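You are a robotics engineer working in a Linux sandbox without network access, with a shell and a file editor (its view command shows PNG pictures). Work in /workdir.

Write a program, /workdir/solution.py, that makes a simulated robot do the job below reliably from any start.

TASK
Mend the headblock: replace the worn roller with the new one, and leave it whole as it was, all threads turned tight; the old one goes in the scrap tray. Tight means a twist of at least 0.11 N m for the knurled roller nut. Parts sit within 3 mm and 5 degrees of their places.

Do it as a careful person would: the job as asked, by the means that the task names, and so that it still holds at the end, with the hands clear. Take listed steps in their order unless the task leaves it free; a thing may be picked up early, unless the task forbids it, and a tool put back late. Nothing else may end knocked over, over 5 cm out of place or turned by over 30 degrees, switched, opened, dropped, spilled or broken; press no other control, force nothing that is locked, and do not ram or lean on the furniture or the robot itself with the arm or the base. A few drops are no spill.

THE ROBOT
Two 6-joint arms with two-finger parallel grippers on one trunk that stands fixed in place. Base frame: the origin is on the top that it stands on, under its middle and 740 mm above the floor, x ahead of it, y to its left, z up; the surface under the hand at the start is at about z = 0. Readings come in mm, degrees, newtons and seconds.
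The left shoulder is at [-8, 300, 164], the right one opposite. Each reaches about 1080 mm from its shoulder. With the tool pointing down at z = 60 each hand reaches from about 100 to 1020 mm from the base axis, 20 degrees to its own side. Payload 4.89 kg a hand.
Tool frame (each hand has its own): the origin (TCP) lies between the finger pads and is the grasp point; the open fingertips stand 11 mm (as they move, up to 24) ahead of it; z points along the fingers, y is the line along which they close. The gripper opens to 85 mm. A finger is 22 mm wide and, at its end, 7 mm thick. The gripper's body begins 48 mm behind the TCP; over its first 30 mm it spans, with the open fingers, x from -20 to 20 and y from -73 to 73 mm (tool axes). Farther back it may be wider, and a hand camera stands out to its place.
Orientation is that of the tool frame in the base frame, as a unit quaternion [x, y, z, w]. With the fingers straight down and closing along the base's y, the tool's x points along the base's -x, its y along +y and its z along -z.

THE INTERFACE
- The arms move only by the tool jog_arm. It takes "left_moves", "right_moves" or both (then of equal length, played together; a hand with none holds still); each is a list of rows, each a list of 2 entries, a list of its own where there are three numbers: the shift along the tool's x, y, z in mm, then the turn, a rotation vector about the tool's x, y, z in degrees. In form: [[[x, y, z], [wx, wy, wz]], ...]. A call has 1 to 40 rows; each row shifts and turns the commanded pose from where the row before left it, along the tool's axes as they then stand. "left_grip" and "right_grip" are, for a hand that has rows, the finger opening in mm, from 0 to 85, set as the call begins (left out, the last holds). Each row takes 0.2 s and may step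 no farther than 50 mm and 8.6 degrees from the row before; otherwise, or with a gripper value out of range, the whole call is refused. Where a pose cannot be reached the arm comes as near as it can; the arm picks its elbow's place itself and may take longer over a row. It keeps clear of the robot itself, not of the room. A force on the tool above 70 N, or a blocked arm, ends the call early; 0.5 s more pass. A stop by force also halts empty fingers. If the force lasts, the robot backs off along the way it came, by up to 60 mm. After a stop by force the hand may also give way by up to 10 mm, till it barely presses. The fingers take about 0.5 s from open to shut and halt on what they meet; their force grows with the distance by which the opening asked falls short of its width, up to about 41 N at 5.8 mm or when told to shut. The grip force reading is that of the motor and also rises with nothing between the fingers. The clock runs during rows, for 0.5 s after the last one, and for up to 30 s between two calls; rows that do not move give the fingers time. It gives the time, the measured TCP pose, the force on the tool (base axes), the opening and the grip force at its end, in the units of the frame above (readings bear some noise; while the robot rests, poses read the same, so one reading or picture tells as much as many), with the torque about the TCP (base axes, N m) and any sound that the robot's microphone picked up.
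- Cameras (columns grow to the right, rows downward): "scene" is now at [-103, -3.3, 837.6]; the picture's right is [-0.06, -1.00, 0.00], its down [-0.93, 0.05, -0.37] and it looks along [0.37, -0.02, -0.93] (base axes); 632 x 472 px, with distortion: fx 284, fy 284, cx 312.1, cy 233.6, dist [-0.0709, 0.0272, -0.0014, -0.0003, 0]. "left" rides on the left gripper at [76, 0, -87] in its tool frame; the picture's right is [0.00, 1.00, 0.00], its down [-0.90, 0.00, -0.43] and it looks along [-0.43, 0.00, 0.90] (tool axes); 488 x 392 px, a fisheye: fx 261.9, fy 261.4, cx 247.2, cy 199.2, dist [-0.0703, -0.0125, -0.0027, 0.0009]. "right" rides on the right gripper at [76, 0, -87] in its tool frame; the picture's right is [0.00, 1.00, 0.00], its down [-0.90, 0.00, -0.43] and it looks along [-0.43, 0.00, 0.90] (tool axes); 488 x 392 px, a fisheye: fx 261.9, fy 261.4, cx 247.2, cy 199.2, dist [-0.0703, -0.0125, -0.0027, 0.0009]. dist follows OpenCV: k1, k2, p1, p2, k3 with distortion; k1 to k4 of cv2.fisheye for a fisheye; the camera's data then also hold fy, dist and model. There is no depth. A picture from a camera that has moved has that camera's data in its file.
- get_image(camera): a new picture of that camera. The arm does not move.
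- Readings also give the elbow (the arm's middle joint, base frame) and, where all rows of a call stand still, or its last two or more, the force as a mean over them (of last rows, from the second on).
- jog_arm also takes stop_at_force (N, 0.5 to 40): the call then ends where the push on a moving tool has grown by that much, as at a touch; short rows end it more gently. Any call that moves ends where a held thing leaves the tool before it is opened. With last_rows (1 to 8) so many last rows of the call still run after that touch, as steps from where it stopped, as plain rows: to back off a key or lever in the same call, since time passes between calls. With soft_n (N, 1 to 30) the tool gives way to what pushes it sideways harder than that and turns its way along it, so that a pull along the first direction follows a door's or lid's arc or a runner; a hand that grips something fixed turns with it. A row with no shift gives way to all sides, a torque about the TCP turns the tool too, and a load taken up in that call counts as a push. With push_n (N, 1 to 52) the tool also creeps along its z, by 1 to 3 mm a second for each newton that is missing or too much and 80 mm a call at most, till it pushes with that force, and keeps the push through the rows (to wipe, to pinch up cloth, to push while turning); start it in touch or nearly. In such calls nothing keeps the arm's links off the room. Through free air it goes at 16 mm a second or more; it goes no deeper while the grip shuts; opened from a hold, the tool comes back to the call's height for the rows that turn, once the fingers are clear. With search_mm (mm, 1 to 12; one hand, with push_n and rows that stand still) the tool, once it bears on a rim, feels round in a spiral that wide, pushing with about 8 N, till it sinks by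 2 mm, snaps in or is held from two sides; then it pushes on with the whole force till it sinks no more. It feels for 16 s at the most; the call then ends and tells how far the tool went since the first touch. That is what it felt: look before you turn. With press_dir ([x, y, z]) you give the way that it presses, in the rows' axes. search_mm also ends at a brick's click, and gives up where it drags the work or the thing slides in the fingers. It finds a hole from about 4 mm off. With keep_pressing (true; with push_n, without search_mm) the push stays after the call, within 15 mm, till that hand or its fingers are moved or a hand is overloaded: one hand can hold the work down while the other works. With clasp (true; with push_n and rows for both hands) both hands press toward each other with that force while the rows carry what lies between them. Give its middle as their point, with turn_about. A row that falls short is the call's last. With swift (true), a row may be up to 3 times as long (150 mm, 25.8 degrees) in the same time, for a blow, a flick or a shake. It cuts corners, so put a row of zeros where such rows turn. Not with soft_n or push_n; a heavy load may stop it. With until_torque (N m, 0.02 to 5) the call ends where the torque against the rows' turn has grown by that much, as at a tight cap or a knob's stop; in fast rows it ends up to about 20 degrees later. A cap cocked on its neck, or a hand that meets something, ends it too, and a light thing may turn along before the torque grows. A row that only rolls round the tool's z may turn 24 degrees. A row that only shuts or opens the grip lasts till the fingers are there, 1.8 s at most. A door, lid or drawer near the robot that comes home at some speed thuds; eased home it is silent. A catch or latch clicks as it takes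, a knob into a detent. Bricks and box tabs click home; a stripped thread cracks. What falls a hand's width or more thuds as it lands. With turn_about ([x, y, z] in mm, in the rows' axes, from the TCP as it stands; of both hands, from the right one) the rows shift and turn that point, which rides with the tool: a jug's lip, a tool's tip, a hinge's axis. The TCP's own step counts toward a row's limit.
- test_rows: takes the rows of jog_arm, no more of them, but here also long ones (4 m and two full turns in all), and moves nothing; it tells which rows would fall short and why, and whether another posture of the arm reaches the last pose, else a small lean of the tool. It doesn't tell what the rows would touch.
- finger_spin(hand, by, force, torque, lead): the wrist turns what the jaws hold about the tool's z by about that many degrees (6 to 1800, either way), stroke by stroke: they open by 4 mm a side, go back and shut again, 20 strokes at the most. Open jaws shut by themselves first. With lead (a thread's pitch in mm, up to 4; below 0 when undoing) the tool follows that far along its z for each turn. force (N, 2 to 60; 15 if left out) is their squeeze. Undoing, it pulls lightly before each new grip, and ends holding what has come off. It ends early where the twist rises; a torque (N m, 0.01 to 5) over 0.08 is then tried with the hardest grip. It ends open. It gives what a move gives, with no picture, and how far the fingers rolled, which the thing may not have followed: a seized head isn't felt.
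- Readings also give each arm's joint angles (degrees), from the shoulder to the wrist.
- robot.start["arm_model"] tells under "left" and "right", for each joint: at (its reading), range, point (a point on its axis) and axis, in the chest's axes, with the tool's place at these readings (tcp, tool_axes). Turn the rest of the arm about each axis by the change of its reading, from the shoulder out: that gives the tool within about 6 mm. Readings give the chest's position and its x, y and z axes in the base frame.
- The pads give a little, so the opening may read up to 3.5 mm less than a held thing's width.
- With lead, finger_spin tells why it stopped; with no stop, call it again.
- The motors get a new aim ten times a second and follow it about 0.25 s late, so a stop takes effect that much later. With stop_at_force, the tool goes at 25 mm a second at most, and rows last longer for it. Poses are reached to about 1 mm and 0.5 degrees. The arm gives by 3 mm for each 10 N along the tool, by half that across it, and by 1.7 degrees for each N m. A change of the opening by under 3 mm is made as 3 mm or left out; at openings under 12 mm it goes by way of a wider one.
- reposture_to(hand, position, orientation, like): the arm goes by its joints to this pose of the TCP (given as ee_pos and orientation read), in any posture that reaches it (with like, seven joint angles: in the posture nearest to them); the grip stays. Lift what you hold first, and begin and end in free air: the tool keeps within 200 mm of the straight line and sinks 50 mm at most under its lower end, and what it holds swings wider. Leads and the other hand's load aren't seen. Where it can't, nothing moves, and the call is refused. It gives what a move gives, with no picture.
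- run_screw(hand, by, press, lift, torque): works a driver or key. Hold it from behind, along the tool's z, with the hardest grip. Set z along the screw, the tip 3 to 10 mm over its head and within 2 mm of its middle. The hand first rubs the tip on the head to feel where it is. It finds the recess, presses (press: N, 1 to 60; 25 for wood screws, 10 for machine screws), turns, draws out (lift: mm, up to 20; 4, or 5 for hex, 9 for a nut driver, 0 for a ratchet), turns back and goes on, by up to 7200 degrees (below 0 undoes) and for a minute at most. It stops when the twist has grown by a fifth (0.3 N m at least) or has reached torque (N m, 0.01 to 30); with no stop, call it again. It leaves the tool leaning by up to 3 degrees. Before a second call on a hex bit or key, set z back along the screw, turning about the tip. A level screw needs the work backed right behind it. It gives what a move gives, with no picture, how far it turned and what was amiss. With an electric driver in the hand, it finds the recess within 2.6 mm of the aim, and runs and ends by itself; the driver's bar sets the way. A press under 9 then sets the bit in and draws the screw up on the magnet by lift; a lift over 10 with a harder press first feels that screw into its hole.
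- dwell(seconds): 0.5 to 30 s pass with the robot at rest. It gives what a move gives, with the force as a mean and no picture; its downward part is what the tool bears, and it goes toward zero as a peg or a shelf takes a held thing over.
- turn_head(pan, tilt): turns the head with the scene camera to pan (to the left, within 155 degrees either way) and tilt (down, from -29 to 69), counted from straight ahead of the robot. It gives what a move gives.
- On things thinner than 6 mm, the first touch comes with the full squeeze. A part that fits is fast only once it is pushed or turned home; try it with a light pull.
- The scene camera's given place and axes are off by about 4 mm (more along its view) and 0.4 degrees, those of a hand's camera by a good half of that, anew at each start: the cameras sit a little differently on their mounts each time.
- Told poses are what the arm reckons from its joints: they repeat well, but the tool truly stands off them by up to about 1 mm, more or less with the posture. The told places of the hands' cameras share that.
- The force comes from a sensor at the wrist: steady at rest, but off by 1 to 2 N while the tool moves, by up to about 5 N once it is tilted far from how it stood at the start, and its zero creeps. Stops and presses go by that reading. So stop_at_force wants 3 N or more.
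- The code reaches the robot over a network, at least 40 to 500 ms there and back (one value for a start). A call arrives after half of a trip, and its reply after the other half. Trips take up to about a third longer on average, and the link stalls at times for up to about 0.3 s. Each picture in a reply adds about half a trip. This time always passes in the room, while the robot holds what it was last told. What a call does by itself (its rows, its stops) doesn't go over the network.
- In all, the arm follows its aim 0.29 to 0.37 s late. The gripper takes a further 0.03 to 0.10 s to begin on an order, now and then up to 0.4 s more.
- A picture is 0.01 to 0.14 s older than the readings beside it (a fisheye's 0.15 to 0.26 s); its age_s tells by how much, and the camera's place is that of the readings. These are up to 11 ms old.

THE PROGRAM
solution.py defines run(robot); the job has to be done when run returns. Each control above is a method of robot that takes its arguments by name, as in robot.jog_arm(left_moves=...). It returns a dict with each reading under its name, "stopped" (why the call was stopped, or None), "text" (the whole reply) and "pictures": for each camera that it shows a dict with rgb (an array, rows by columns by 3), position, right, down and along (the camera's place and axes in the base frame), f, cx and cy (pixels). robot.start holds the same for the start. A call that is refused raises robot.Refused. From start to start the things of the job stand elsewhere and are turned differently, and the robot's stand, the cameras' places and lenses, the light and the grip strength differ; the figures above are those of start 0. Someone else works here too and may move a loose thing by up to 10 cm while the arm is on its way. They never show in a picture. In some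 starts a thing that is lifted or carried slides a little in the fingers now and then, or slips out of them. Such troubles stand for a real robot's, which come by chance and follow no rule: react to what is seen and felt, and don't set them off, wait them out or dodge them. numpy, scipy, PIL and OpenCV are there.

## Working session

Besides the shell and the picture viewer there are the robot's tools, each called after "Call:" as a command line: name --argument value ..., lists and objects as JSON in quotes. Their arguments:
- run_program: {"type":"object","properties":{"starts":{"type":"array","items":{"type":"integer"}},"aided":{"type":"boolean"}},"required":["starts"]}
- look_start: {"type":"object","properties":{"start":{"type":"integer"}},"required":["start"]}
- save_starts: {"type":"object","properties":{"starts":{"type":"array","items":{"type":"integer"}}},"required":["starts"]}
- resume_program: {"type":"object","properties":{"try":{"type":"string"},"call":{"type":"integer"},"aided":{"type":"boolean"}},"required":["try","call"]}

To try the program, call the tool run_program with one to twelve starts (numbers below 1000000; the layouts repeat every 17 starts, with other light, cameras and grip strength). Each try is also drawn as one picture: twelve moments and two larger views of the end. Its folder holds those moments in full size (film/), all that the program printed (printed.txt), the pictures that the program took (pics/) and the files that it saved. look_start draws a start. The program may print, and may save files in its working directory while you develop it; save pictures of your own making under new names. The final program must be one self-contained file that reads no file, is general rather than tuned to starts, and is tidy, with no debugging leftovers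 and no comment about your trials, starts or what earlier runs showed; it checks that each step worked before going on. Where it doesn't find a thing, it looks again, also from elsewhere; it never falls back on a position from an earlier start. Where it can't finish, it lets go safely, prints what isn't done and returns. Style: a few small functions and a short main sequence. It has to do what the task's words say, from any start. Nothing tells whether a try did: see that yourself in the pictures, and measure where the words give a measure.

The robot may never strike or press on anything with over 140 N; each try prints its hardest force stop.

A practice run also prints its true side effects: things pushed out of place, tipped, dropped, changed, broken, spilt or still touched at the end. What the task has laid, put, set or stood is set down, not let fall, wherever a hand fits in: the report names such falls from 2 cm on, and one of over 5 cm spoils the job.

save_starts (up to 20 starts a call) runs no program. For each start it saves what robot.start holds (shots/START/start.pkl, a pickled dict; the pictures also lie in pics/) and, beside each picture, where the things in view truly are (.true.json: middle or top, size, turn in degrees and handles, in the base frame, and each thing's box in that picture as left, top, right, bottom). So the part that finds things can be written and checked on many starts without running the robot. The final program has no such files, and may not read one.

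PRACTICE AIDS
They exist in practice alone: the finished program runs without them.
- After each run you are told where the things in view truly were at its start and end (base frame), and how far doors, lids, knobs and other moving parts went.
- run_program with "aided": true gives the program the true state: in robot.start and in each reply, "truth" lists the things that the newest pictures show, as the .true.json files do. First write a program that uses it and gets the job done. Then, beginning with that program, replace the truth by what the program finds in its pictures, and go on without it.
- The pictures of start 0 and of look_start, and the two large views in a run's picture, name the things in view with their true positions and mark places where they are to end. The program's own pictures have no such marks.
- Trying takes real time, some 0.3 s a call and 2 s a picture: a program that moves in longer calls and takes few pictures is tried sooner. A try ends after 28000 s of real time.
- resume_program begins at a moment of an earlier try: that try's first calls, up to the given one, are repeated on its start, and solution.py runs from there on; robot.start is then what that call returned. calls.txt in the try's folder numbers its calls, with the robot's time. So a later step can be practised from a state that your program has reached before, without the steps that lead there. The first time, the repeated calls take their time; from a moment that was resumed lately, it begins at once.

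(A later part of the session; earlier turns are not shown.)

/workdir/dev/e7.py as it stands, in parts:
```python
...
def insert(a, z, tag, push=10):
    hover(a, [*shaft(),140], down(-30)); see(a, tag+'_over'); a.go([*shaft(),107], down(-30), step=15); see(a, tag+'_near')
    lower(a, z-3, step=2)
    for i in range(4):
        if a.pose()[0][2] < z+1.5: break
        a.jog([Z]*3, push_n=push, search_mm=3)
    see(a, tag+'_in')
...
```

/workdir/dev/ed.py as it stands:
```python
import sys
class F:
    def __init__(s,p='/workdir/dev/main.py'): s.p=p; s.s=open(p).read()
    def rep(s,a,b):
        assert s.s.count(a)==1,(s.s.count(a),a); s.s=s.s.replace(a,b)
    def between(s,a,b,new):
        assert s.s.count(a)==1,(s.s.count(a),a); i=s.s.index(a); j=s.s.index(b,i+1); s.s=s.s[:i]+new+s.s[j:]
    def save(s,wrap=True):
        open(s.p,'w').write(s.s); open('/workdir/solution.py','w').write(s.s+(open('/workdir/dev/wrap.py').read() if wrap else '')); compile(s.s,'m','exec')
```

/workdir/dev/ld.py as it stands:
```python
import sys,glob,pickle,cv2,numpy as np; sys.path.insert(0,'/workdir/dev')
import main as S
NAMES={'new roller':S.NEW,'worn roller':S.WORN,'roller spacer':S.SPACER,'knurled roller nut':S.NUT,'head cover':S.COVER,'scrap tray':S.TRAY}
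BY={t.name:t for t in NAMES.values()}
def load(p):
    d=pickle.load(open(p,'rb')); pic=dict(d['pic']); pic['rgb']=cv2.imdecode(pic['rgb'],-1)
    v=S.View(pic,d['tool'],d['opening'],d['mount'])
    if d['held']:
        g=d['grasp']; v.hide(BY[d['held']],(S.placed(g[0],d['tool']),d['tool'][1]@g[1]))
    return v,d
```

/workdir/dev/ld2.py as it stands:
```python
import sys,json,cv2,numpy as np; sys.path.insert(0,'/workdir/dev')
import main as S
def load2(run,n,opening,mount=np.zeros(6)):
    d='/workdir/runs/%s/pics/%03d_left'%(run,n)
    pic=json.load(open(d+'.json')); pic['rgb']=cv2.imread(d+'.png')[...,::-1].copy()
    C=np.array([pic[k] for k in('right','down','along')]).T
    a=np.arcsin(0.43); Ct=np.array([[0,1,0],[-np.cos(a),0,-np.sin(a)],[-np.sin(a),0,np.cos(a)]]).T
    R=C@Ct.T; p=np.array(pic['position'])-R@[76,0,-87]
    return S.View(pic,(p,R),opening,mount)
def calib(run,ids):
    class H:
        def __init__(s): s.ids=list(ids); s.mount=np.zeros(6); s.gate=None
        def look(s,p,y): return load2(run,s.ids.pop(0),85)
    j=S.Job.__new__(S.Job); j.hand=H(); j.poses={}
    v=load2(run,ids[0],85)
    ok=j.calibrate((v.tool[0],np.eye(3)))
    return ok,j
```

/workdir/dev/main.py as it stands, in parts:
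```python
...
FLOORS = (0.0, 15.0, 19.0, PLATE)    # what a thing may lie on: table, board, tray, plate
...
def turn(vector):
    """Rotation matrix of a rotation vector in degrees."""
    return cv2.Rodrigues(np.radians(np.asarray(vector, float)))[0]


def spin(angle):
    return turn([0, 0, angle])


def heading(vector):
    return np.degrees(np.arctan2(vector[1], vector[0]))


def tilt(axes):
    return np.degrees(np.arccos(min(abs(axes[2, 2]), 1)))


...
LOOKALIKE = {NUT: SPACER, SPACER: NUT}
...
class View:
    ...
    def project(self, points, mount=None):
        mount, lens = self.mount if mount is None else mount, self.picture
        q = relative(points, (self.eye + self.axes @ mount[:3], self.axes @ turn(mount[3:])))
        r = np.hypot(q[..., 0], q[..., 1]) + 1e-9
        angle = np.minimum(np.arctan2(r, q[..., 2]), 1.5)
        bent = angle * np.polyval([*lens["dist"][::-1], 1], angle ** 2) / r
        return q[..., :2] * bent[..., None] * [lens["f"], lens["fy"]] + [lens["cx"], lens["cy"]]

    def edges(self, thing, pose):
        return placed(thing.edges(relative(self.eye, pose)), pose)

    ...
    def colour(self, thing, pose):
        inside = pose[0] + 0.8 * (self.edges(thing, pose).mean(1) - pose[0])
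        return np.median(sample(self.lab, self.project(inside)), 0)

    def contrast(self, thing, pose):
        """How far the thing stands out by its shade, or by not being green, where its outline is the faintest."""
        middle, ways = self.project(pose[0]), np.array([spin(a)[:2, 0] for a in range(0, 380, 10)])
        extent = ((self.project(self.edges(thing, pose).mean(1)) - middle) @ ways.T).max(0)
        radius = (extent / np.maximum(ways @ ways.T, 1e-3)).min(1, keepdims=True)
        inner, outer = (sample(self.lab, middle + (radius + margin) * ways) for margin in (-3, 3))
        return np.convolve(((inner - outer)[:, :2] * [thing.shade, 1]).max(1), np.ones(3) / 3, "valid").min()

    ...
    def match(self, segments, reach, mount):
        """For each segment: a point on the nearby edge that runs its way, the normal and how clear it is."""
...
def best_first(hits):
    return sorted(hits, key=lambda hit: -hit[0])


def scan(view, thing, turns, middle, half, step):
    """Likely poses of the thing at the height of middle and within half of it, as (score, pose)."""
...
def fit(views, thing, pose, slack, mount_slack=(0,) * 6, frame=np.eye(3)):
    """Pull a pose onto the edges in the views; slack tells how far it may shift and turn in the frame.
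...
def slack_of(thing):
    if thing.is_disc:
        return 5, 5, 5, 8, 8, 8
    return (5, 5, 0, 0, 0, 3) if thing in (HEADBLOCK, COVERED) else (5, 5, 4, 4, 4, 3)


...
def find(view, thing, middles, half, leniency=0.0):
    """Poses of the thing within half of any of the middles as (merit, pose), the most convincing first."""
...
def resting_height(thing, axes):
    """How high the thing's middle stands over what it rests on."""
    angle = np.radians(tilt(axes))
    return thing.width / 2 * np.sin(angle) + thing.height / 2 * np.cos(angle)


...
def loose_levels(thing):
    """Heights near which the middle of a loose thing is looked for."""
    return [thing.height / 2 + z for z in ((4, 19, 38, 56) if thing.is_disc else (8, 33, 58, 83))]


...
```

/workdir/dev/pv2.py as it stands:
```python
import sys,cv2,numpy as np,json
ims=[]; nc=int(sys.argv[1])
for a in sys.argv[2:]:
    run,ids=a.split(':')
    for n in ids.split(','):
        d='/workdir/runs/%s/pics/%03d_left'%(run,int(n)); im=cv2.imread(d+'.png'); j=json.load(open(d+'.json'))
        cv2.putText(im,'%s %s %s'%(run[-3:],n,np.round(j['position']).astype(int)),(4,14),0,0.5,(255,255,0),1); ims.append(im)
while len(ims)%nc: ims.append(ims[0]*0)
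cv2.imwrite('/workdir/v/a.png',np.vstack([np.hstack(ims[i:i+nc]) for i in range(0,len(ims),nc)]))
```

```bash
cd /workdir && cp dev/main.py dev/main_v1.py && python3 - <<'E'
import sys; sys.path.insert(0,'/workdir/dev')
from ed import F
f=F()
f.between('def settle(views, thing, pose):','# ---------------------------------------------------------------- moving','''def lying_level(thing, place):
    """Height of the thing's middle when it lies flat on the floor nearest to the place."""
    return min((floor + thing.height / 2 for floor in FLOORS), key=lambda z: abs(z - place[2]))


def settle(views, thing, pose):
    """Fit a loose thing to the views, and take it as lying flat on a floor where it looks so."""
    clarity, pose, _ = fit(views, thing, pose, slack_of(thing))
    level = lying_level(thing, pose[0])
    if abs(level - pose[0][2]) > 4:
        level = pose[0][2]
    flat = fit(views, thing, (np.r_[pose[0][:2], level], spin(heading(pose[1][:, 0]))), (3, 3, 0, 0, 0, 2))[:2]
    return flat if tilt(pose[1]) < (22 if thing.is_disc else 4) or flat[0] > 0.95 * clarity else (clarity, pose)


def combine(views, thing, poses):
    """The clearest fit to all views, tried from where the lines of sight to the poses cross or meet a floor."""
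    ways = [(place - view.eye) / np.linalg.norm(place - view.eye) for view, (place, _) in zip(views, poses)]
    across = [np.eye(3) - np.outer(way, way) for way in ways]
    crossing = np.linalg.solve(sum(across), sum(matrix @ place for matrix, (place, _) in zip(across, poses)))
    lying = [(place + way * (lying_level(thing, place) - place[2]) / way[2], spin(heading(axes[:, 0])))
             for way, (place, axes) in zip(ways, poses)]
    return best_first([settle(views, thing, start) for start in [(crossing, poses[-1][1]), *poses, *lying]])[0]


''')
f.rep('''        views, places = [], []
        for offset in (aside, 0):''','''        views, poses = [], []
        for offset in (aside, 0):''')
f.rep('''loose_levels(thing) if not places]''','''loose_levels(thing) if not poses]''')
f.rep('''            place, axes = max(found, key=lambda hit: hit[0] - 0.005 * np.linalg.norm((hit[1][0] - place)[:2]))[1]
            places.append(place)
        clarity, pose = settle(views, thing, (crossing(views, places), axes))
''','''            poses.append(max(found, key=lambda hit: hit[0] - 0.005 * np.linalg.norm((hit[1][0] - place)[:2]))[1])
            place = poses[-1][0]
        clarity, pose = combine(views, thing, poses)
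''')
f.save(wrap=False)
E
cat > dev/m4.py <<'E'
import sys,pickle; sys.path.insert(0,'/workdir/dev')
from ld import *
from multiprocessing import Pool
def work(r):
    (d,a,b,name),poses,t=r; th=BY[name]
    views=[load('%s/p%03d.pkl'%(d,n))[0] for n in (a,b)]
    c,p=S.combine(views,th,poses)
    o=S.LOOKALIKE.get(th); rej=bool(o and S.settle(views,o,p)[0]>c+0.04)
    return d[-11:],b,name,t['tilt'],round(S.tilt(p[1])),np.round(p[0]-t['centre'],1),round(c,2),rej
if __name__=='__main__':
    cv2.setNumThreads(1)
    with Pool(2) as p: out=p.map(work,pickle.load(open('/workdir/dev/m1.pkl','rb')),4)
    for o in out:
        dt=abs(min(o[3],180-o[3])-o[4])
        if np.linalg.norm(o[5])>(6 if o[2]=='tray' else 3.5) or dt>6 or o[7]: print(*o)
    print(len(out))
E
OMP_NUM_THREADS=1 OPENBLAS_NUM_THREADS=1 python3 dev/m4.py; awk 'length>120 {print NR": "length}' solution.py
```

```text
013_start35 38 tray 0 7 [-2.   0.8 -0.4] 0.73 False
013_start35 43 tray 0 7 [-0.9 -2.  -1.2] 0.74 False
013_start46 17 tray 0 7 [ 0.8  2.4 -1.2] 0.7 False
013_start48 19 worn roller 0 0 [ 1.2 -0.1 -4. ] 0.59 False
016_start35 17 tray 0 8 [-0.8 -2.1 -1.5] 0.72 False
016_start38 15 tray 0 9 [ 0.7  0.8 -5.3] 0.71 False
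016_start59 17 tray 0 7 [ 0.5  0.1 -1.8] 0.7 False
017_start78 25 worn roller 0 0 [-1.3 -1.6 -4. ] 0.61 False
018_start86 17 tray 0 9 [ 1.7 -0.4 -1.5] 0.71 False
018_start86 39 tray 0 9 [ 1.4 -0.6 -1.3] 0.75 False
018_start86 42 tray 0 8 [ 1.5 -0.7 -1. ] 0.74 False
018_start86 56 tray 0 9 [ 2.1 -0.9 -1.4] 0.73 False
018_start86 59 tray 0 8 [ 2.1 -0.7 -1.1] 0.75 False
018_start88 10 nut 0 0 [ -3.9 -37.1  13.1] 0.49 True
018_start88 17 nut 0 0 [ -3.3 -37.3  13.7] 0.64 True
018_start89 36 tray 0 8 [ 0.   3.  -4.1] 0.68 False
290
```

Call:
run_program --starts '[114,115,116,117,118,119,120,121,122]' --aided false

```text
start 114: the program ran to its end; ended at 800 s after 178 calls; force stops 0; side effects: none; picture: runs/022_start114/film.png
truly, at the start (base frame, mm): new roller middle [190.0, 35.0, 23.0], turned -138.0 degrees; roller spacer middle [203.0, -208.0, 59.0], turned -90.0 degrees; head cover middle [213.0, -170.0, 95.0], turned -90.0 degrees; worn roller middle [203.0, -208.0, 46.0], turned -90.0 degrees; scrap tray top [270.0, 182.0, 19.0], turned -176.0 degrees; headblock leaflet middle [481.0, -295.0, 133.0], turned -104.0 degrees; crew t-shirt middle [509.0, 40.0, 11.0], its own corners (two of the hem, then the upper outer ends) [[389.0, 16.0, 11.0], [389.0, 83.0, 8.0], [480.0, 112.0, 9.0], [477.0, -33.0, 11.0]], the middle of its top edge [385.0, 39.0, 7.0], 26% lying open; headblock middle [215.0, -170.0, 56.0], turned -90.0 degrees
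truly, at the end (base frame, mm): new roller middle [202.0, -207.0, 46.0], turned -109.0 degrees; head cover middle [212.0, -169.0, 95.0], turned -90.0 degrees; worn roller middle [269.0, 182.0, 27.0], turned -149.0 degrees; scrap tray top [270.0, 182.0, 19.0], turned -176.0 degrees; scrap tray middle [270.0, 182.0, 28.0], turned -176.0 degrees; headblock board middle [215.0, 0.0, 8.0], turned -90.0 degrees; crew t-shirt middle [509.0, 40.0, 11.0], its own corners (two of the hem, then the upper outer ends) [[389.0, 16.0, 11.0], [389.0, 83.0, 8.0], [480.0, 112.0, 9.0], [477.0, -33.0, 11.0]], the middle of its top edge [385.0, 39.0, 7.0], 26% lying open; headblock middle [214.0, -169.0, 56.0], turned -90.0 degrees
The headblock is mended.

start 115: the program ran to its end; ended at 832 s after 195 calls; force stops 0; side effects: none; picture: runs/022_start115/film.png
truly, at the start (base frame, mm): new roller middle [131.0, 126.0, 17.0], turned -42.0 degrees; head cover middle [213.0, -170.0, 95.0], turned -90.0 degrees; worn roller middle [203.0, -208.0, 46.0], turned -90.0 degrees; scrap tray top [263.0, 175.0, 19.0], turned -82.0 degrees; headblock leaflet middle [481.0, -329.0, 133.0], turned -97.0 degrees; crew t-shirt middle [509.0, 40.0, 11.0], its own corners (two of the hem, then the upper outer ends) [[389.0, 16.0, 11.0], [389.0, 83.0, 8.0], [480.0, 112.0, 9.0], [477.0, -33.0, 11.0]], the middle of its top edge [385.0, 39.0, 7.0], 26% lying open; headblock middle [215.0, -170.0, 56.0], turned -90.0 degrees; headblock board middle [215.0, 0.0, 8.0], turned -90.0 degrees; scrap tray middle [263.0, 175.0, 28.0], turned -82.0 degrees
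truly, at the end (base frame, mm): new roller middle [202.0, -208.0, 46.0], turned -93.0 degrees; head cover middle [212.0, -169.0, 95.0], turned -90.0 degrees; worn roller middle [263.0, 172.0, 27.0], turned -150.0 degrees; scrap tray top [263.0, 175.0, 19.0], turned -82.0 degrees; scrap tray middle [263.0, 175.0, 28.0], turned -82.0 degrees; headblock board middle [215.0, 0.0, 8.0], turned -90.0 degrees; crew t-shirt middle [509.0, 40.0, 11.0], its own corners (two of the hem, then the upper outer ends) [[389.0, 16.0, 11.0], [389.0, 83.0, 8.0], [480.0, 112.0, 9.0], [477.0, -33.0, 11.0]], the middle of its top edge [385.0, 39.0, 7.0], 26% lying open; headblock middle [214.0, -169.0, 56.0], turned -91.0 degrees
The headblock is mended.

start 116: the program ran to its end; ended at 877 s after 193 calls; force stops 0; side effects: none; picture: runs/022_start116/film.png
truly, at the start (base frame, mm): new roller middle [310.0, -29.0, 23.0], turned 49.0 degrees; head cover middle [263.0, -270.0, 95.0], turned -90.0 degrees; worn roller middle [253.0, -308.0, 46.0], turned -90.0 degrees; scrap tray top [170.0, 77.0, 14.0], turned 90.0 degrees; headblock leaflet middle [512.0, -432.0, 133.0], turned -96.0 degrees; headblock board middle [265.0, -100.0, 8.0], turned -90.0 degrees; crew t-shirt middle [559.0, -60.0, 11.0], its own corners (two of the hem, then the upper outer ends) [[439.0, -84.0, 11.0], [439.0, -17.0, 8.0], [530.0, 12.0, 9.0], [527.0, -133.0, 11.0]], the middle of its top edge [435.0, -61.0, 7.0], 26% lying open; headblock middle [265.0, -270.0, 56.0], turned -90.0 degrees; scrap tray middle [168.0, 77.0, 22.0], turned 90.0 degrees
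truly, at the end (base frame, mm): new roller middle [253.0, -307.0, 46.0], turned 79.0 degrees; head cover middle [263.0, -269.0, 95.0], turned -90.0 degrees; worn roller middle [149.0, 77.0, 12.0], turned -150.0 degrees; scrap tray top [149.0, 76.0, 4.0], turned 90.0 degrees; scrap tray middle [149.0, 76.0, 13.0], turned 90.0 degrees; headblock board middle [265.0, -100.0, 8.0], turned -90.0 degrees; crew t-shirt middle [559.0, -60.0, 11.0], its own corners (two of the hem, then the upper outer ends) [[439.0, -84.0, 11.0], [439.0, -17.0, 8.0], [530.0, 12.0, 9.0], [527.0, -133.0, 11.0]], the middle of its top edge [435.0, -61.0, 7.0], 26% lying open
Setback: the fingers did not close on the nut
The headblock is mended.

start 117: the program ran to its end; ended at 746 s after 177 calls; force stops 0; side effects: none; picture: runs/022_start117/film.png
truly, at the start (base frame, mm): new roller middle [211.0, 91.0, 23.0], turned -132.0 degrees; head cover middle [213.0, -170.0, 95.0], turned -90.0 degrees; worn roller middle [203.0, -208.0, 46.0], turned -90.0 degrees; scrap tray top [215.0, 245.0, 19.0], turned -90.0 degrees; headblock leaflet middle [508.0, -296.0, 133.0], turned -81.0 degrees; crew t-shirt middle [509.0, 40.0, 11.0], its own corners (two of the hem, then the upper outer ends) [[389.0, 16.0, 11.0], [389.0, 83.0, 8.0], [480.0, 112.0, 9.0], [477.0, -33.0, 11.0]], the middle of its top edge [385.0, 39.0, 7.0], 26% lying open; headblock middle [215.0, -170.0, 56.0], turned -90.0 degrees
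truly, at the end (base frame, mm): new roller middle [202.0, -208.0, 46.0], turned -103.0 degrees; head cover middle [212.0, -170.0, 95.0], turned -90.0 degrees; worn roller middle [215.0, 247.0, 27.0], turned -103.0 degrees; scrap tray top [215.0, 245.0, 19.0], turned -90.0 degrees; scrap tray middle [215.0, 245.0, 28.0], turned -90.0 degrees; headblock board middle [215.0, 0.0, 8.0], turned -90.0 degrees; crew t-shirt middle [509.0, 40.0, 11.0], its own corners (two of the hem, then the upper outer ends) [[389.0, 16.0, 11.0], [389.0, 83.0, 8.0], [480.0, 112.0, 9.0], [477.0, -33.0, 11.0]], the middle of its top edge [385.0, 39.0, 7.0], 26% lying open; headblock middle [214.0, -170.0, 56.0], turned -90.0 degrees
The headblock is mended.

start 118: the program ran to its end; ended at 792 s after 193 calls; force stops 0; side effects: none; picture: runs/022_start118/film.png
truly, at the start (base frame, mm): new roller middle [123.0, 170.0, 17.0], turned -90.0 degrees; roller spacer middle [203.0, -108.0, 59.0], turned -90.0 degrees; knurled roller nut middle [203.0, -108.0, 70.0], turned -90.0 degrees; head cover middle [213.0, -70.0, 95.0], turned -90.0 degrees; worn roller middle [203.0, -108.0, 46.0], turned -90.0 degrees; scrap tray top [261.0, 189.0, 19.0], turned 102.0 degrees; headblock leaflet middle [460.0, -256.0, 133.0], turned -80.0 degrees; crew t-shirt middle [509.0, 140.0, 11.0], its own corners (two of the hem, then the upper outer ends) [[389.0, 116.0, 11.0], [389.0, 183.0, 8.0], [480.0, 212.0, 9.0], [477.0, 67.0, 11.0]], the middle of its top edge [385.0, 138.0, 7.0], 26% lying open; scrap tray middle [261.0, 189.0, 28.0], turned 102.0 degrees
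truly, at the end (base frame, mm): new roller middle [202.0, -107.0, 46.0], turned 133.0 degrees; roller spacer middle [201.0, -108.0, 59.0], turned -120.0 degrees; knurled roller nut middle [201.0, -107.0, 70.0], turned -116.0 degrees; head cover middle [212.0, -69.0, 95.0], turned -90.0 degrees; worn roller middle [262.0, 189.0, 27.0], turned -149.0 degrees; scrap tray top [261.0, 189.0, 19.0], turned 102.0 degrees; scrap tray middle [261.0, 189.0, 28.0], turned 102.0 degrees; headblock board middle [215.0, 100.0, 8.0], turned -90.0 degrees; headblock middle [214.0, -69.0, 56.0], turned -90.0 degrees; crew t-shirt middle [509.0, 140.0, 11.0], its own corners (two of the hem, then the upper outer ends) [[389.0, 116.0, 11.0], [389.0, 183.0, 8.0], [480.0, 212.0, 9.0], [477.0, 67.0, 11.0]], the middle of its top edge [385.0, 138.0, 7.0], 26% lying open
The headblock is mended.

start 119: the program ran to its end; ended at 773 s after 178 calls; force stops 0; side effects: none; picture: runs/022_start119/film.png
truly, at the start (base frame, mm): new roller middle [276.0, 106.0, 23.0], turned 67.0 degrees; head cover middle [213.0, -170.0, 95.0], turned -90.0 degrees; worn roller middle [203.0, -208.0, 46.0], turned -90.0 degrees; scrap tray top [203.0, 202.0, 19.0], turned 78.0 degrees; headblock leaflet middle [416.0, -326.0, 133.0], turned -93.0 degrees; crew t-shirt middle [509.0, 40.0, 11.0], its own corners (two of the hem, then the upper outer ends) [[389.0, 16.0, 11.0], [389.0, 83.0, 8.0], [480.0, 112.0, 9.0], [477.0, -33.0, 11.0]], the middle of its top edge [385.0, 39.0, 7.0], 26% lying open; headblock middle [215.0, -170.0, 56.0], turned -90.0 degrees
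truly, at the end (base frame, mm): new roller middle [202.0, -207.0, 46.0], turned 96.0 degrees; head cover middle [213.0, -169.0, 95.0], turned -90.0 degrees; worn roller middle [204.0, 201.0, 27.0], turned -147.0 degrees; scrap tray top [203.0, 202.0, 19.0], turned 78.0 degrees; scrap tray middle [203.0, 202.0, 28.0], turned 78.0 degrees; headblock board middle [215.0, 0.0, 8.0], turned -90.0 degrees; crew t-shirt middle [509.0, 40.0, 11.0], its own corners (two of the hem, then the upper outer ends) [[389.0, 16.0, 11.0], [389.0, 83.0, 8.0], [480.0, 112.0, 9.0], [477.0, -33.0, 11.0]], the middle of its top edge [385.0, 39.0, 7.0], 26% lying open; headblock middle [215.0, -169.0, 56.0], turned -90.0 degrees
The headblock is mended.

start 120: the program ran to its end; ended at 796 s after 179 calls; force stops 0; side effects: none; picture: runs/022_start120/film.png
truly, at the start (base frame, mm): new roller middle [165.0, 58.0, 23.0], turned -92.0 degrees; head cover middle [213.0, -170.0, 95.0], turned -90.0 degrees; worn roller middle [203.0, -208.0, 46.0], turned -90.0 degrees; scrap tray top [215.0, 245.0, 19.0], turned -90.0 degrees; crew t-shirt middle [509.0, 40.0, 11.0], its own corners (two of the hem, then the upper outer ends) [[389.0, 16.0, 11.0], [389.0, 83.0, 8.0], [480.0, 112.0, 9.0], [477.0, -33.0, 11.0]], the middle of its top edge [385.0, 39.0, 7.0], 26% lying open; headblock leaflet middle [493.0, -324.0, 133.0], turned -95.0 degrees; headblock board middle [215.0, 0.0, 8.0], turned -90.0 degrees; headblock middle [215.0, -170.0, 56.0], turned -90.0 degrees; scrap tray middle [215.0, 245.0, 28.0], turned -90.0 degrees
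truly, at the end (base frame, mm): new roller middle [202.0, -203.0, 46.0], turned -62.0 degrees; head cover middle [211.0, -165.0, 95.0], turned -89.0 degrees; worn roller middle [213.0, 245.0, 27.0], turned -109.0 degrees; scrap tray top [215.0, 245.0, 19.0], turned -90.0 degrees; scrap tray middle [215.0, 245.0, 28.0], turned -90.0 degrees; headblock board middle [215.0, 0.0, 8.0], turned -90.0 degrees; crew t-shirt middle [509.0, 40.0, 11.0], its own corners (two of the hem, then the upper outer ends) [[389.0, 16.0, 11.0], [389.0, 83.0, 8.0], [480.0, 112.0, 9.0], [477.0, -33.0, 11.0]], the middle of its top edge [385.0, 39.0, 7.0], 26% lying open; headblock middle [213.0, -165.0, 56.0], turned -90.0 degrees
The headblock is mended.

start 121: the program ran to its end; ended at 796 s after 179 calls; force stops 0; side effects: none; picture: runs/022_start121/film.png
truly, at the start (base frame, mm): new roller middle [274.0, 105.0, 23.0], turned -98.0 degrees; head cover middle [213.0, -170.0, 95.0], turned -90.0 degrees; worn roller middle [203.0, -208.0, 46.0], turned -90.0 degrees; scrap tray top [158.0, 149.0, 19.0], turned -76.0 degrees; crew t-shirt middle [509.0, 40.0, 11.0], its own corners (two of the hem, then the upper outer ends) [[389.0, 16.0, 11.0], [389.0, 83.0, 8.0], [480.0, 112.0, 9.0], [477.0, -33.0, 11.0]], the middle of its top edge [385.0, 39.0, 7.0], 26% lying open; headblock leaflet middle [454.0, -286.0, 133.0], turned -96.0 degrees; headblock board middle [215.0, 0.0, 8.0], turned -90.0 degrees; headblock middle [215.0, -170.0, 56.0], turned -90.0 degrees; scrap tray middle [158.0, 149.0, 28.0], turned -76.0 degrees
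truly, at the end (base frame, mm): new roller middle [202.0, -208.0, 46.0], turned -68.0 degrees; head cover middle [212.0, -170.0, 95.0], turned -91.0 degrees; worn roller middle [154.0, 146.0, 27.0], turned -148.0 degrees; scrap tray top [155.0, 149.0, 19.0], turned -76.0 degrees; scrap tray middle [155.0, 149.0, 28.0], turned -76.0 degrees; headblock board middle [215.0, 0.0, 8.0], turned -90.0 degrees; crew t-shirt middle [509.0, 40.0, 11.0], its own corners (two of the hem, then the upper outer ends) [[389.0, 16.0, 11.0], [389.0, 83.0, 8.0], [480.0, 112.0, 9.0], [477.0, -33.0, 11.0]], the middle of its top edge [385.0, 39.0, 7.0], 26% lying open; headblock middle [214.0, -170.0, 56.0], turned -90.0 degrees
The headblock is mended.

start 122: the program ran to its end; ended at 1273 s after 345 calls; force stops 0; side effects: none; picture: runs/022_start122/film.png
truly, at the start (base frame, mm): new roller middle [121.0, 148.0, 17.0], turned -97.0 degrees; roller spacer middle [203.0, -208.0, 59.0], turned -90.0 degrees; knurled roller nut middle [203.0, -208.0, 70.0], turned -90.0 degrees; head cover middle [213.0, -170.0, 95.0], turned -90.0 degrees; worn roller middle [203.0, -208.0, 46.0], turned -90.0 degrees; scrap tray top [243.0, 142.0, 19.0], turned -37.0 degrees; crew t-shirt middle [509.0, 40.0, 11.0], its own corners (two of the hem, then the upper outer ends) [[389.0, 16.0, 11.0], [389.0, 83.0, 8.0], [480.0, 112.0, 9.0], [477.0, -33.0, 11.0]], the middle of its top edge [385.0, 39.0, 7.0], 26% lying open; headblock leaflet middle [502.0, -336.0, 133.0], turned -72.0 degrees; headblock middle [215.0, -170.0, 56.0], turned -90.0 degrees
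truly, at the end (base frame, mm): new roller middle [201.0, -207.0, 46.0], turned -140.0 degrees; roller spacer middle [202.0, -208.0, 59.0], turned -120.0 degrees; knurled roller nut middle [202.0, -208.0, 70.0], turned -113.0 degrees; head cover middle [212.0, -170.0, 95.0], turned -90.0 degrees; worn roller middle [245.0, 143.0, 27.0], turned -149.0 degrees; scrap tray top [243.0, 142.0, 19.0], turned -37.0 degrees; scrap tray middle [243.0, 142.0, 28.0], turned -37.0 degrees; headblock board middle [215.0, 0.0, 8.0], turned -90.0 degrees; crew t-shirt middle [509.0, 40.0, 11.0], its own corners (two of the hem, then the upper outer ends) [[389.0, 16.0, 11.0], [389.0, 83.0, 8.0], [480.0, 112.0, 9.0], [477.0, -33.0, 11.0]], the middle of its top edge [385.0, 39.0, 7.0], 26% lying open; headblock middle [214.0, -170.0, 56.0], turned -90.0 degrees
Setback: the new roller is nowhere to be seen
Setback: the new roller is nowhere to be seen
Setback: the new roller is nowhere to be seen
Setback: the new roller is nowhere to be seen
The headblock is mended.
```

```bash
cd /workdir && cat > dev/pl.py <<'E'
import sys,glob,json,numpy as np
a,b=(int(sys.argv[2]),int(sys.argv[3])) if len(sys.argv)>2 else (0,999)
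for p in sorted(glob.glob('/workdir/runs/%s/pics/*_left.json'%sys.argv[1])):
    if a<=int(p[-13:-10])<=b:
        j=json.load(open(p)); print(p[-13:-10]+':%d,%d,%d'%tuple(j['position']),end=' ')
print()
E
python3 dev/pl.py 022_start122 105 330; python3 dev/pl.py 022_start115 105 150;  python3 dev/pl.py 022_start118 105 150; python3 dev/pl.py 020_start105 105 150
```

```text
108:175,176,226 110:244,211,226 112:174,176,226 114:246,215,226 116:200,128,361 119:189,183,226 121:120,220,226 123:229,54,361 125:164,-161,226 127:188,182,227 129:120,222,226 132:194,-208,225 134:199,-150,362 136:204,131,226 138:300,294,362 141:191,180,226 143:120,220,226 145:184,39,227 147:325,329,361 149:590,337,226 152:459,316,225 154:227,-223,360 158:199,127,362 161:195,181,226 163:121,221,226 165:230,54,361 167:163,-160,225 169:195,178,227 171:121,222,226 173:199,-151,361 176:204,131,227 178:300,294,362 180:194,37,226 182:190,180,225 184:119,221,227 186:325,328,360 189:613,305,227 191:611,336,225 193:460,345,226 195:230,-225,361 199:202,128,360 202:188,182,226 204:119,221,226 206:230,53,360 208:189,183,227 210:123,222,226 212:201,-150,362 214:195,173,226 217:120,221,226 219:298,294,362 221:199,186,226 223:121,223,226 225:194,37,226 227:322,330,361 230:462,336,227 232:463,310,225 234:589,337,227 236:229,-225,361 240:200,128,361 242:196,181,226 245:119,221,226 247:230,54,362 249:189,182,225 251:119,221,226 253:212,-306,226 255:199,-150,361 257:204,131,227 260:299,295,361 262:191,180,226 264:121,221,226 266:194,38,226 268:324,329,361 270:593,337,227 272:461,345,226 275:227,-225,361 279:199,128,361 281:188,182,226 283:120,220,226 292:497,370,226 299:427,331,226 301:498,359,226 309:136,-172,223 317:137,-171,226 320:407,442,226 322:337,482,227 330:136,-170,226 
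108:332,211,225 110:263,253,227 112:330,209,226 114:261,251,225 116:198,131,361 119:197,164,226 121:126,204,226 130:332,486,227 137:406,444,226 139:335,486,226 148:135,-166,227 
105:188,225,227 107:257,264,226 109:188,226,226 111:259,264,227 113:198,131,361 116:194,204,225 118:119,247,226 127:490,458,228 134:421,417,227 136:493,445,226 145:134,-68,227 
108:171,177,226 110:239,217,226 112:171,176,226 114:242,216,227 116:198,129,361 119:188,183,226 121:119,222,226 130:337,485,226 137:407,444,226 139:340,473,226 148:134,-169,227 
```

```bash
cd /workdir && python3 dev/pv2.py 3 022_start122:119,121,281,283 020_start105:119,121
```

```text
(no output)
```

View /workdir/v/a.png

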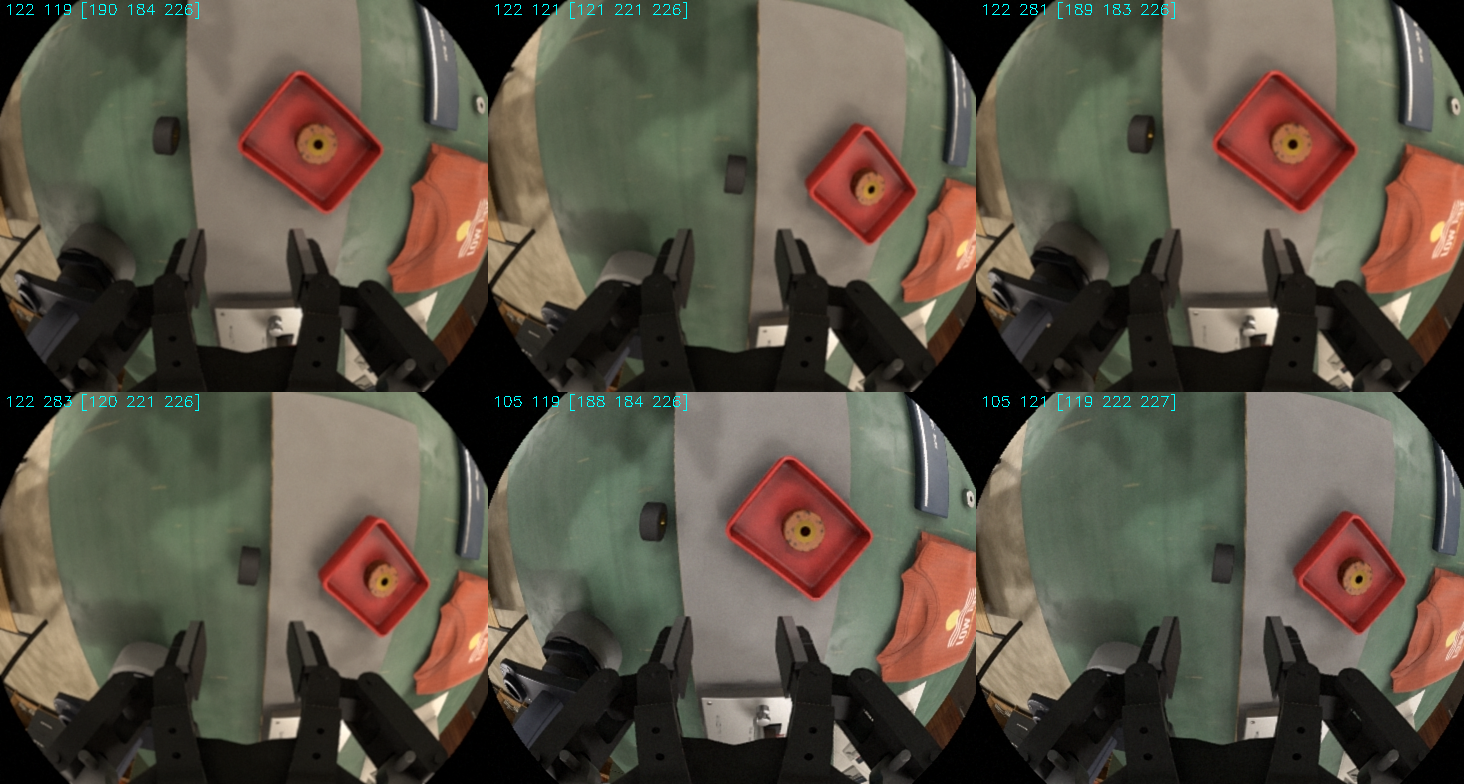

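```bash
cd /workdir && python3 - <<'E'
import sys; sys.path.insert(0,'/workdir/dev')
from ld2 import *
np.set_printoptions(precision=1,suppress=True)
run='022_start122'
import glob
ids=[int(p[-12:-9]) for p in sorted(glob.glob('/workdir/runs/%s/pics/*_left.png'%run))]; print(ids[:6])
ok,j=calib(run,ids[2:5]); m=j.hand.mount; T=S.NEW
for pair in ((119,121),(127,129),(141,143),(161,163),(281,283)):
    views,poses=[],[]; place=np.r_[120,146,17.]
    for n in pair:
        v=load2(run,n,43,m); views.append(v)
        middles=[place]+[[*place[:2],z] for z in S.loose_levels(T) if not poses]
        found=S.find(v,T,middles,45)
        print(n,[(round(float(s),2),p[0],round(S.tilt(p[1]))) for s,p in found])
        if not found: break
        pose=max(found,key=lambda h:h[0]-0.005*np.linalg.norm((h[1][0]-place)[:2]))[1]; place=pose[0]; poses.append(pose)
    else:
        c,p=S.combine(views,T,poses); print('   ->',round(c,2),p[0],round(S.tilt(p[1]),1),p[0][2]-S.resting_height(T,p[1]))
E
```

```text
[0, 5, 8, 10, 13, 16]
119 [(0.5, array([120.2, 146.9,  15.4]), 90)]
121 []
127 [(0.51, array([119.8, 146.8,  14.2]), 90)]
129 []
141 [(0.53, array([120.5, 147.2,  15.7]), 90)]
143 []
161 [(0.54, array([120.8, 147.1,  17.2]), 90)]
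163 []
281 [(0.54, array([121.1, 147.2,  17.7]), 90)]
283 [(0.46, array([121.3, 147.8,  19.1]), 84)]
   -> 0.45 [120.1 146.5  14.6] 88.9 -2.5380678060819672
```

```bash
cd /workdir && python3 - <<'E'
import sys; sys.path.insert(0,'/workdir/dev')
from ld2 import *
np.set_printoptions(precision=1,suppress=True)
run='022_start122'
ok,j=calib(run,(8,10,13)); m=j.hand.mount; T=S.NEW
ims=[]
for n in (119,121,129,143,163,283):
    v=load2(run,n,43,m)
    found=S.find(v,T,[np.r_[120,146.5,16.]],45,leniency=0.3)
    print(n,[(round(float(s),2),p[0],round(S.tilt(p[1])),round(float(v.contrast(T,p)),1)) for s,p in found[:3]])
    c,p,_=S.fit([v],T,(np.r_[120.3,147,17],S.spin(-7)@S.turn([0,90,0])),S.slack_of(T)); print('   true start',round(c,2),p[0],v.colour(T,p),round(float(v.contrast(T,p)),1))
    seg=v.edges(T,p); tg,nm,cl=v.match(seg,1.5,m)
    u=v.project(p[0]).astype(int); im=cv2.resize(v.picture['rgb'][u[1]-30:u[1]+30,u[0]-20:u[0]+20,::-1],None,fx=6,fy=6,interpolation=cv2.INTER_NEAREST); im=cv2.convertScaleAbs(im,alpha=1.8)
    for q,t,c in zip(v.project(seg.mean(1)),tg,cl):
        cv2.circle(im,tuple(((q-u+[20.5,30.5])*6).astype(int)),1,(255,255,255),-1)
        cv2.circle(im,tuple(((t-u+[20.5,30.5])*6).astype(int)),2,(0,int(255*c),int(255*(1-c))),-1)
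    ims.append(im)
cv2.imwrite('v/a.png',np.hstack(ims))
E
```

```text
119 [(0.5, array([121.1, 147.5,  18.2]), 90, 6.8)]
   true start 0.43 [121.4 147.6  19. ] [10.2  1.   3.9] 6.8
121 [(0.45, array([120.8, 147.7,  18.2]), 86, 4.4), (0.15, array([132.1, 109.4,  15.6]), 84, -3.1)]
   true start 0.47 [120.7 148.   18.9] [18.1  0.6  3.8] 4.4
129 [(0.38, array([120.4, 146.9,  17.6]), 87, 3.8)]
   true start 0.43 [120.3 147.3  18.6] [16.3  0.3  3.9] 3.8
143 [(0.43, array([121.1, 147.9,  19. ]), 84, 3.9), (0.15, array([132. , 109.4,  16.2]), 85, -2.2)]
   true start 0.48 [121.1 148.2  20. ] [17.2  0.5  3.8] 3.9
163 [(0.44, array([121.2, 147.4,  17.9]), 85, 4.3)]
   true start 0.47 [121.2 147.9  19.2] [17.3  0.6  3.6] 4.3
283 [(0.46, array([121.2, 147.2,  17.5]), 84, 4.5)]
   true start 0.48 [121.2 147.5  18.3] [18.6  0.6  4. ] 4.5
```

View /workdir/v/a.png

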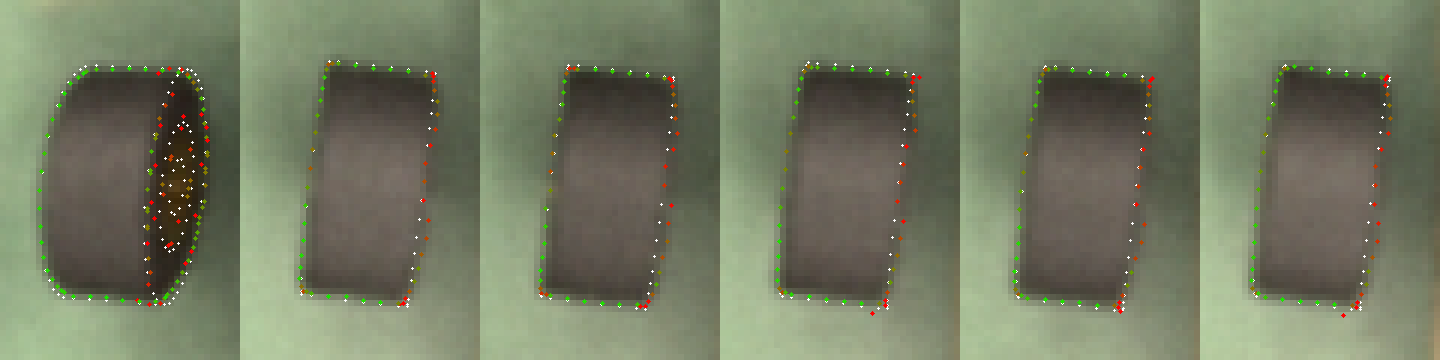

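```bash
cd /workdir && cat > dev/m5.py <<'E'
import sys,glob,pickle,json; sys.path.insert(0,'/workdir/dev')
from ld import *
from ld2 import load2,calib
from multiprocessing import Pool
TN={v.name:k for k,v in NAMES.items()}
def work(p):
    v,d=load(p)
    if d['held'] or abs(v.tool[0][2]-140)>6 or abs(S.heading(v.tool[1][:,1]))>5: return []
    out=[]
    for th in (S.NEW,S.WORN,S.SPACER,S.NUT):
        t=d['truth'].get(TN[th.name])
        c=v.tool[0][:2]
        for s,pose in S.find(v,th,[[*c,z] for z in S.loose_levels(th)],45,leniency=0.2):
            near={k:np.linalg.norm(np.cross((pose[0]-v.eye)/np.linalg.norm(pose[0]-v.eye),np.array(o['centre'])-v.eye)) for k,o in d['truth'].items()}
            k=min(near,key=near.get) if near else None
            out.append((p[14:],th.name,float(s),k if k and near[k]<12 else None,np.round(pose[0])))
    return out
if __name__=='__main__':
    cv2.setNumThreads(1)
    ps=sorted(glob.glob('/workdir/runs/01[68]_*/p*.pkl'))
    with Pool(2) as p: out=sum(p.map(work,ps,4),[])
    pickle.dump(out,open('/workdir/dev/m5.pkl','wb'))
    for n in ('new roller','worn roller','spacer','nut'):
        tr=sorted(o[2] for o in out if o[1]==n and o[3]==TN[n]); fa=sorted((o[2] for o in out if o[1]==n and o[3] is None),reverse=True); ot=sorted((o[2] for o in out if o[1]==n and o[3] not in(None,TN[n])),reverse=True)
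        print(n,'true',len(tr),np.round(tr[:6],2),'false',len(fa),np.round(fa[:8],2),'other',len(ot),np.round(ot[:4],2))
E
OMP_NUM_THREADS=1 OPENBLAS_NUM_THREADS=1 timeout 575 python3 dev/m5.py
```

```text
new roller true 28 [0.46 0.53 0.58 0.6  0.62 0.62] false 202 [0.73 0.66 0.47 0.47 0.47 0.47 0.46 0.46] other 14 [0.41 0.39 0.38 0.38]
worn roller true 42 [0.29 0.38 0.47 0.47 0.48 0.48] false 225 [0.66 0.66 0.66 0.65 0.65 0.65 0.64 0.63] other 18 [0.72 0.72 0.71 0.71]
spacer true 34 [0.65 0.66 0.69 0.71 0.71 0.72] false 996 [0.91 0.72 0.72 0.71 0.71 0.71 0.71 0.71] other 85 [0.98 0.98 0.97 0.97]
nut true 39 [0.26 0.26 0.27 0.29 0.29 0.3 ] false 880 [0.81 0.66 0.64 0.64 0.62 0.62 0.62 0.62] other 86 [0.99 0.93 0.92 0.9 ]
```

```bash
cd /workdir && python3 - <<'E'
import sys,glob; sys.path.insert(0,'/workdir/dev')
from ld2 import *
np.set_printoptions(precision=0,suppress=True)
run='022_start122'
ok,j=calib(run,(8,10,13)); m=j.hand.mount; T=S.NEW
for n in (125,132,136,145,149,152,167,180,189,191,193,230,232,234,253,270):
    v=load2(run,n,43,m); best=[]
    for off in ([70,-40],[-70,-40],[0,-80]):
        c=v.tool[0][:2]-off
        best+=S.find(v,T,[[*c,z] for z in S.loose_levels(T)],45,leniency=0.25)
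    print(n,[(round(float(s),2),p[0]) for s,p in S.best_first(best)[:2]])
E
```

```text
125 [(0.3, array([ 243., -178.,   10.]))]
132 [(0.54, array([ 221., -271.,    6.])), (0.28, array([ 191., -236.,   64.]))]
136 [(0.31, array([138., 134.,  33.])), (0.2, array([231.,  90.,  46.]))]
145 [(0.38, array([236., -35.,  39.])), (0.34, array([208., -37.,  34.]))]
149 []
152 [(0.39, array([408., 306.,  61.])), (0.32, array([428., 308.,  59.]))]
167 [(0.28, array([ 243., -178.,   10.])), (0.27, array([ 189., -204.,   79.]))]
180 [(0.38, array([248., -38.,  34.])), (0.35, array([170., -40.,  27.]))]
189 []
191 []
193 [(0.34, array([397., 284.,  19.])), (0.34, array([407., 316.,  58.]))]
230 [(0.37, array([416., 313.,  70.])), (0.32, array([397., 284.,  19.]))]
232 [(0.39, array([408., 307.,  58.])), (0.37, array([416., 307.,  70.]))]
234 []
253 [(0.46, array([ 186., -305.,   67.])), (0.37, array([ 193., -259.,   68.]))]
270 []
```

```bash
cd /workdir && python3 dev/pl.py 022_start116 75 125; python3 - <<'E'
import sys,glob; sys.path.insert(0,'/workdir/dev')
from ld2 import *
np.set_printoptions(precision=1,suppress=True)
for run in ('022_start120',):
    ok,j=calib(run,(8,10,13)); m=j.hand.mount; pose=j.poses[S.HEADBLOCK]; print(run,ok,pose[0])
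    for p in sorted(glob.glob('/workdir/runs/%s/pics/*_left.png'%run)):
        n=int(p[-12:-9]); v=load2(run,n,50,m)
        if n>15 and np.linalg.norm((v.tool[0]-pose[0])[:2])<80:
            r=[]
            for model in (S.HEADBLOCK,S.COVERED):
                near=S.scan(v,model,[S.spin(a)@pose[1] for a in range(-4,5)],pose[0],20,1.0)
                r.append(S.fit([v],model,near[0][1] if near else pose,S.slack_of(model))[:2])
            c,q=S.best_first(r)[0]; print(n,round(c,2),q[0][:2],round(S.heading(q[1][:,0]),1),end=' | ')
E
```

```text
075:399,151,225 083:201,-150,360 086:224,110,226 088:157,154,226 090:192,-267,225 099:219,113,229 101:153,154,226 109:221,114,226 111:153,154,226 113:221,114,226 115:150,154,226 118:201,-149,361 120:242,8,226 122:312,48,226 
022_start120 True [ 213.2 -169.8   33.2]
19 0.79 [ 212.9 -169.7] -0.1 | 39 0.79 [ 212.7 -169.2] 0.1 | 63 0.79 [ 212.2 -169.3] -0.1 | 87 0.77 [ 212.1 -169.6] -0.1 | 127 0.73 [ 212.3 -169. ] -0.1 | 134 0.79 [ 212.  -168.8] -0.1 | 147 0.74 [ 212.5 -169.5] -0.1 | 155 0.78 [ 212.2 -169.4] -0.1 | 168 0.73 [ 212.1 -169.1] -0.1 | 179 0.78 [ 211.5 -168.8] -0.4 | 181 0.79 [ 211.8 -168.7] -0.3 | 194 0.48 [ 211.3 -168.8] -0.5 | 206 0.78 [ 211.4 -164.5] 0.5 | 
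```

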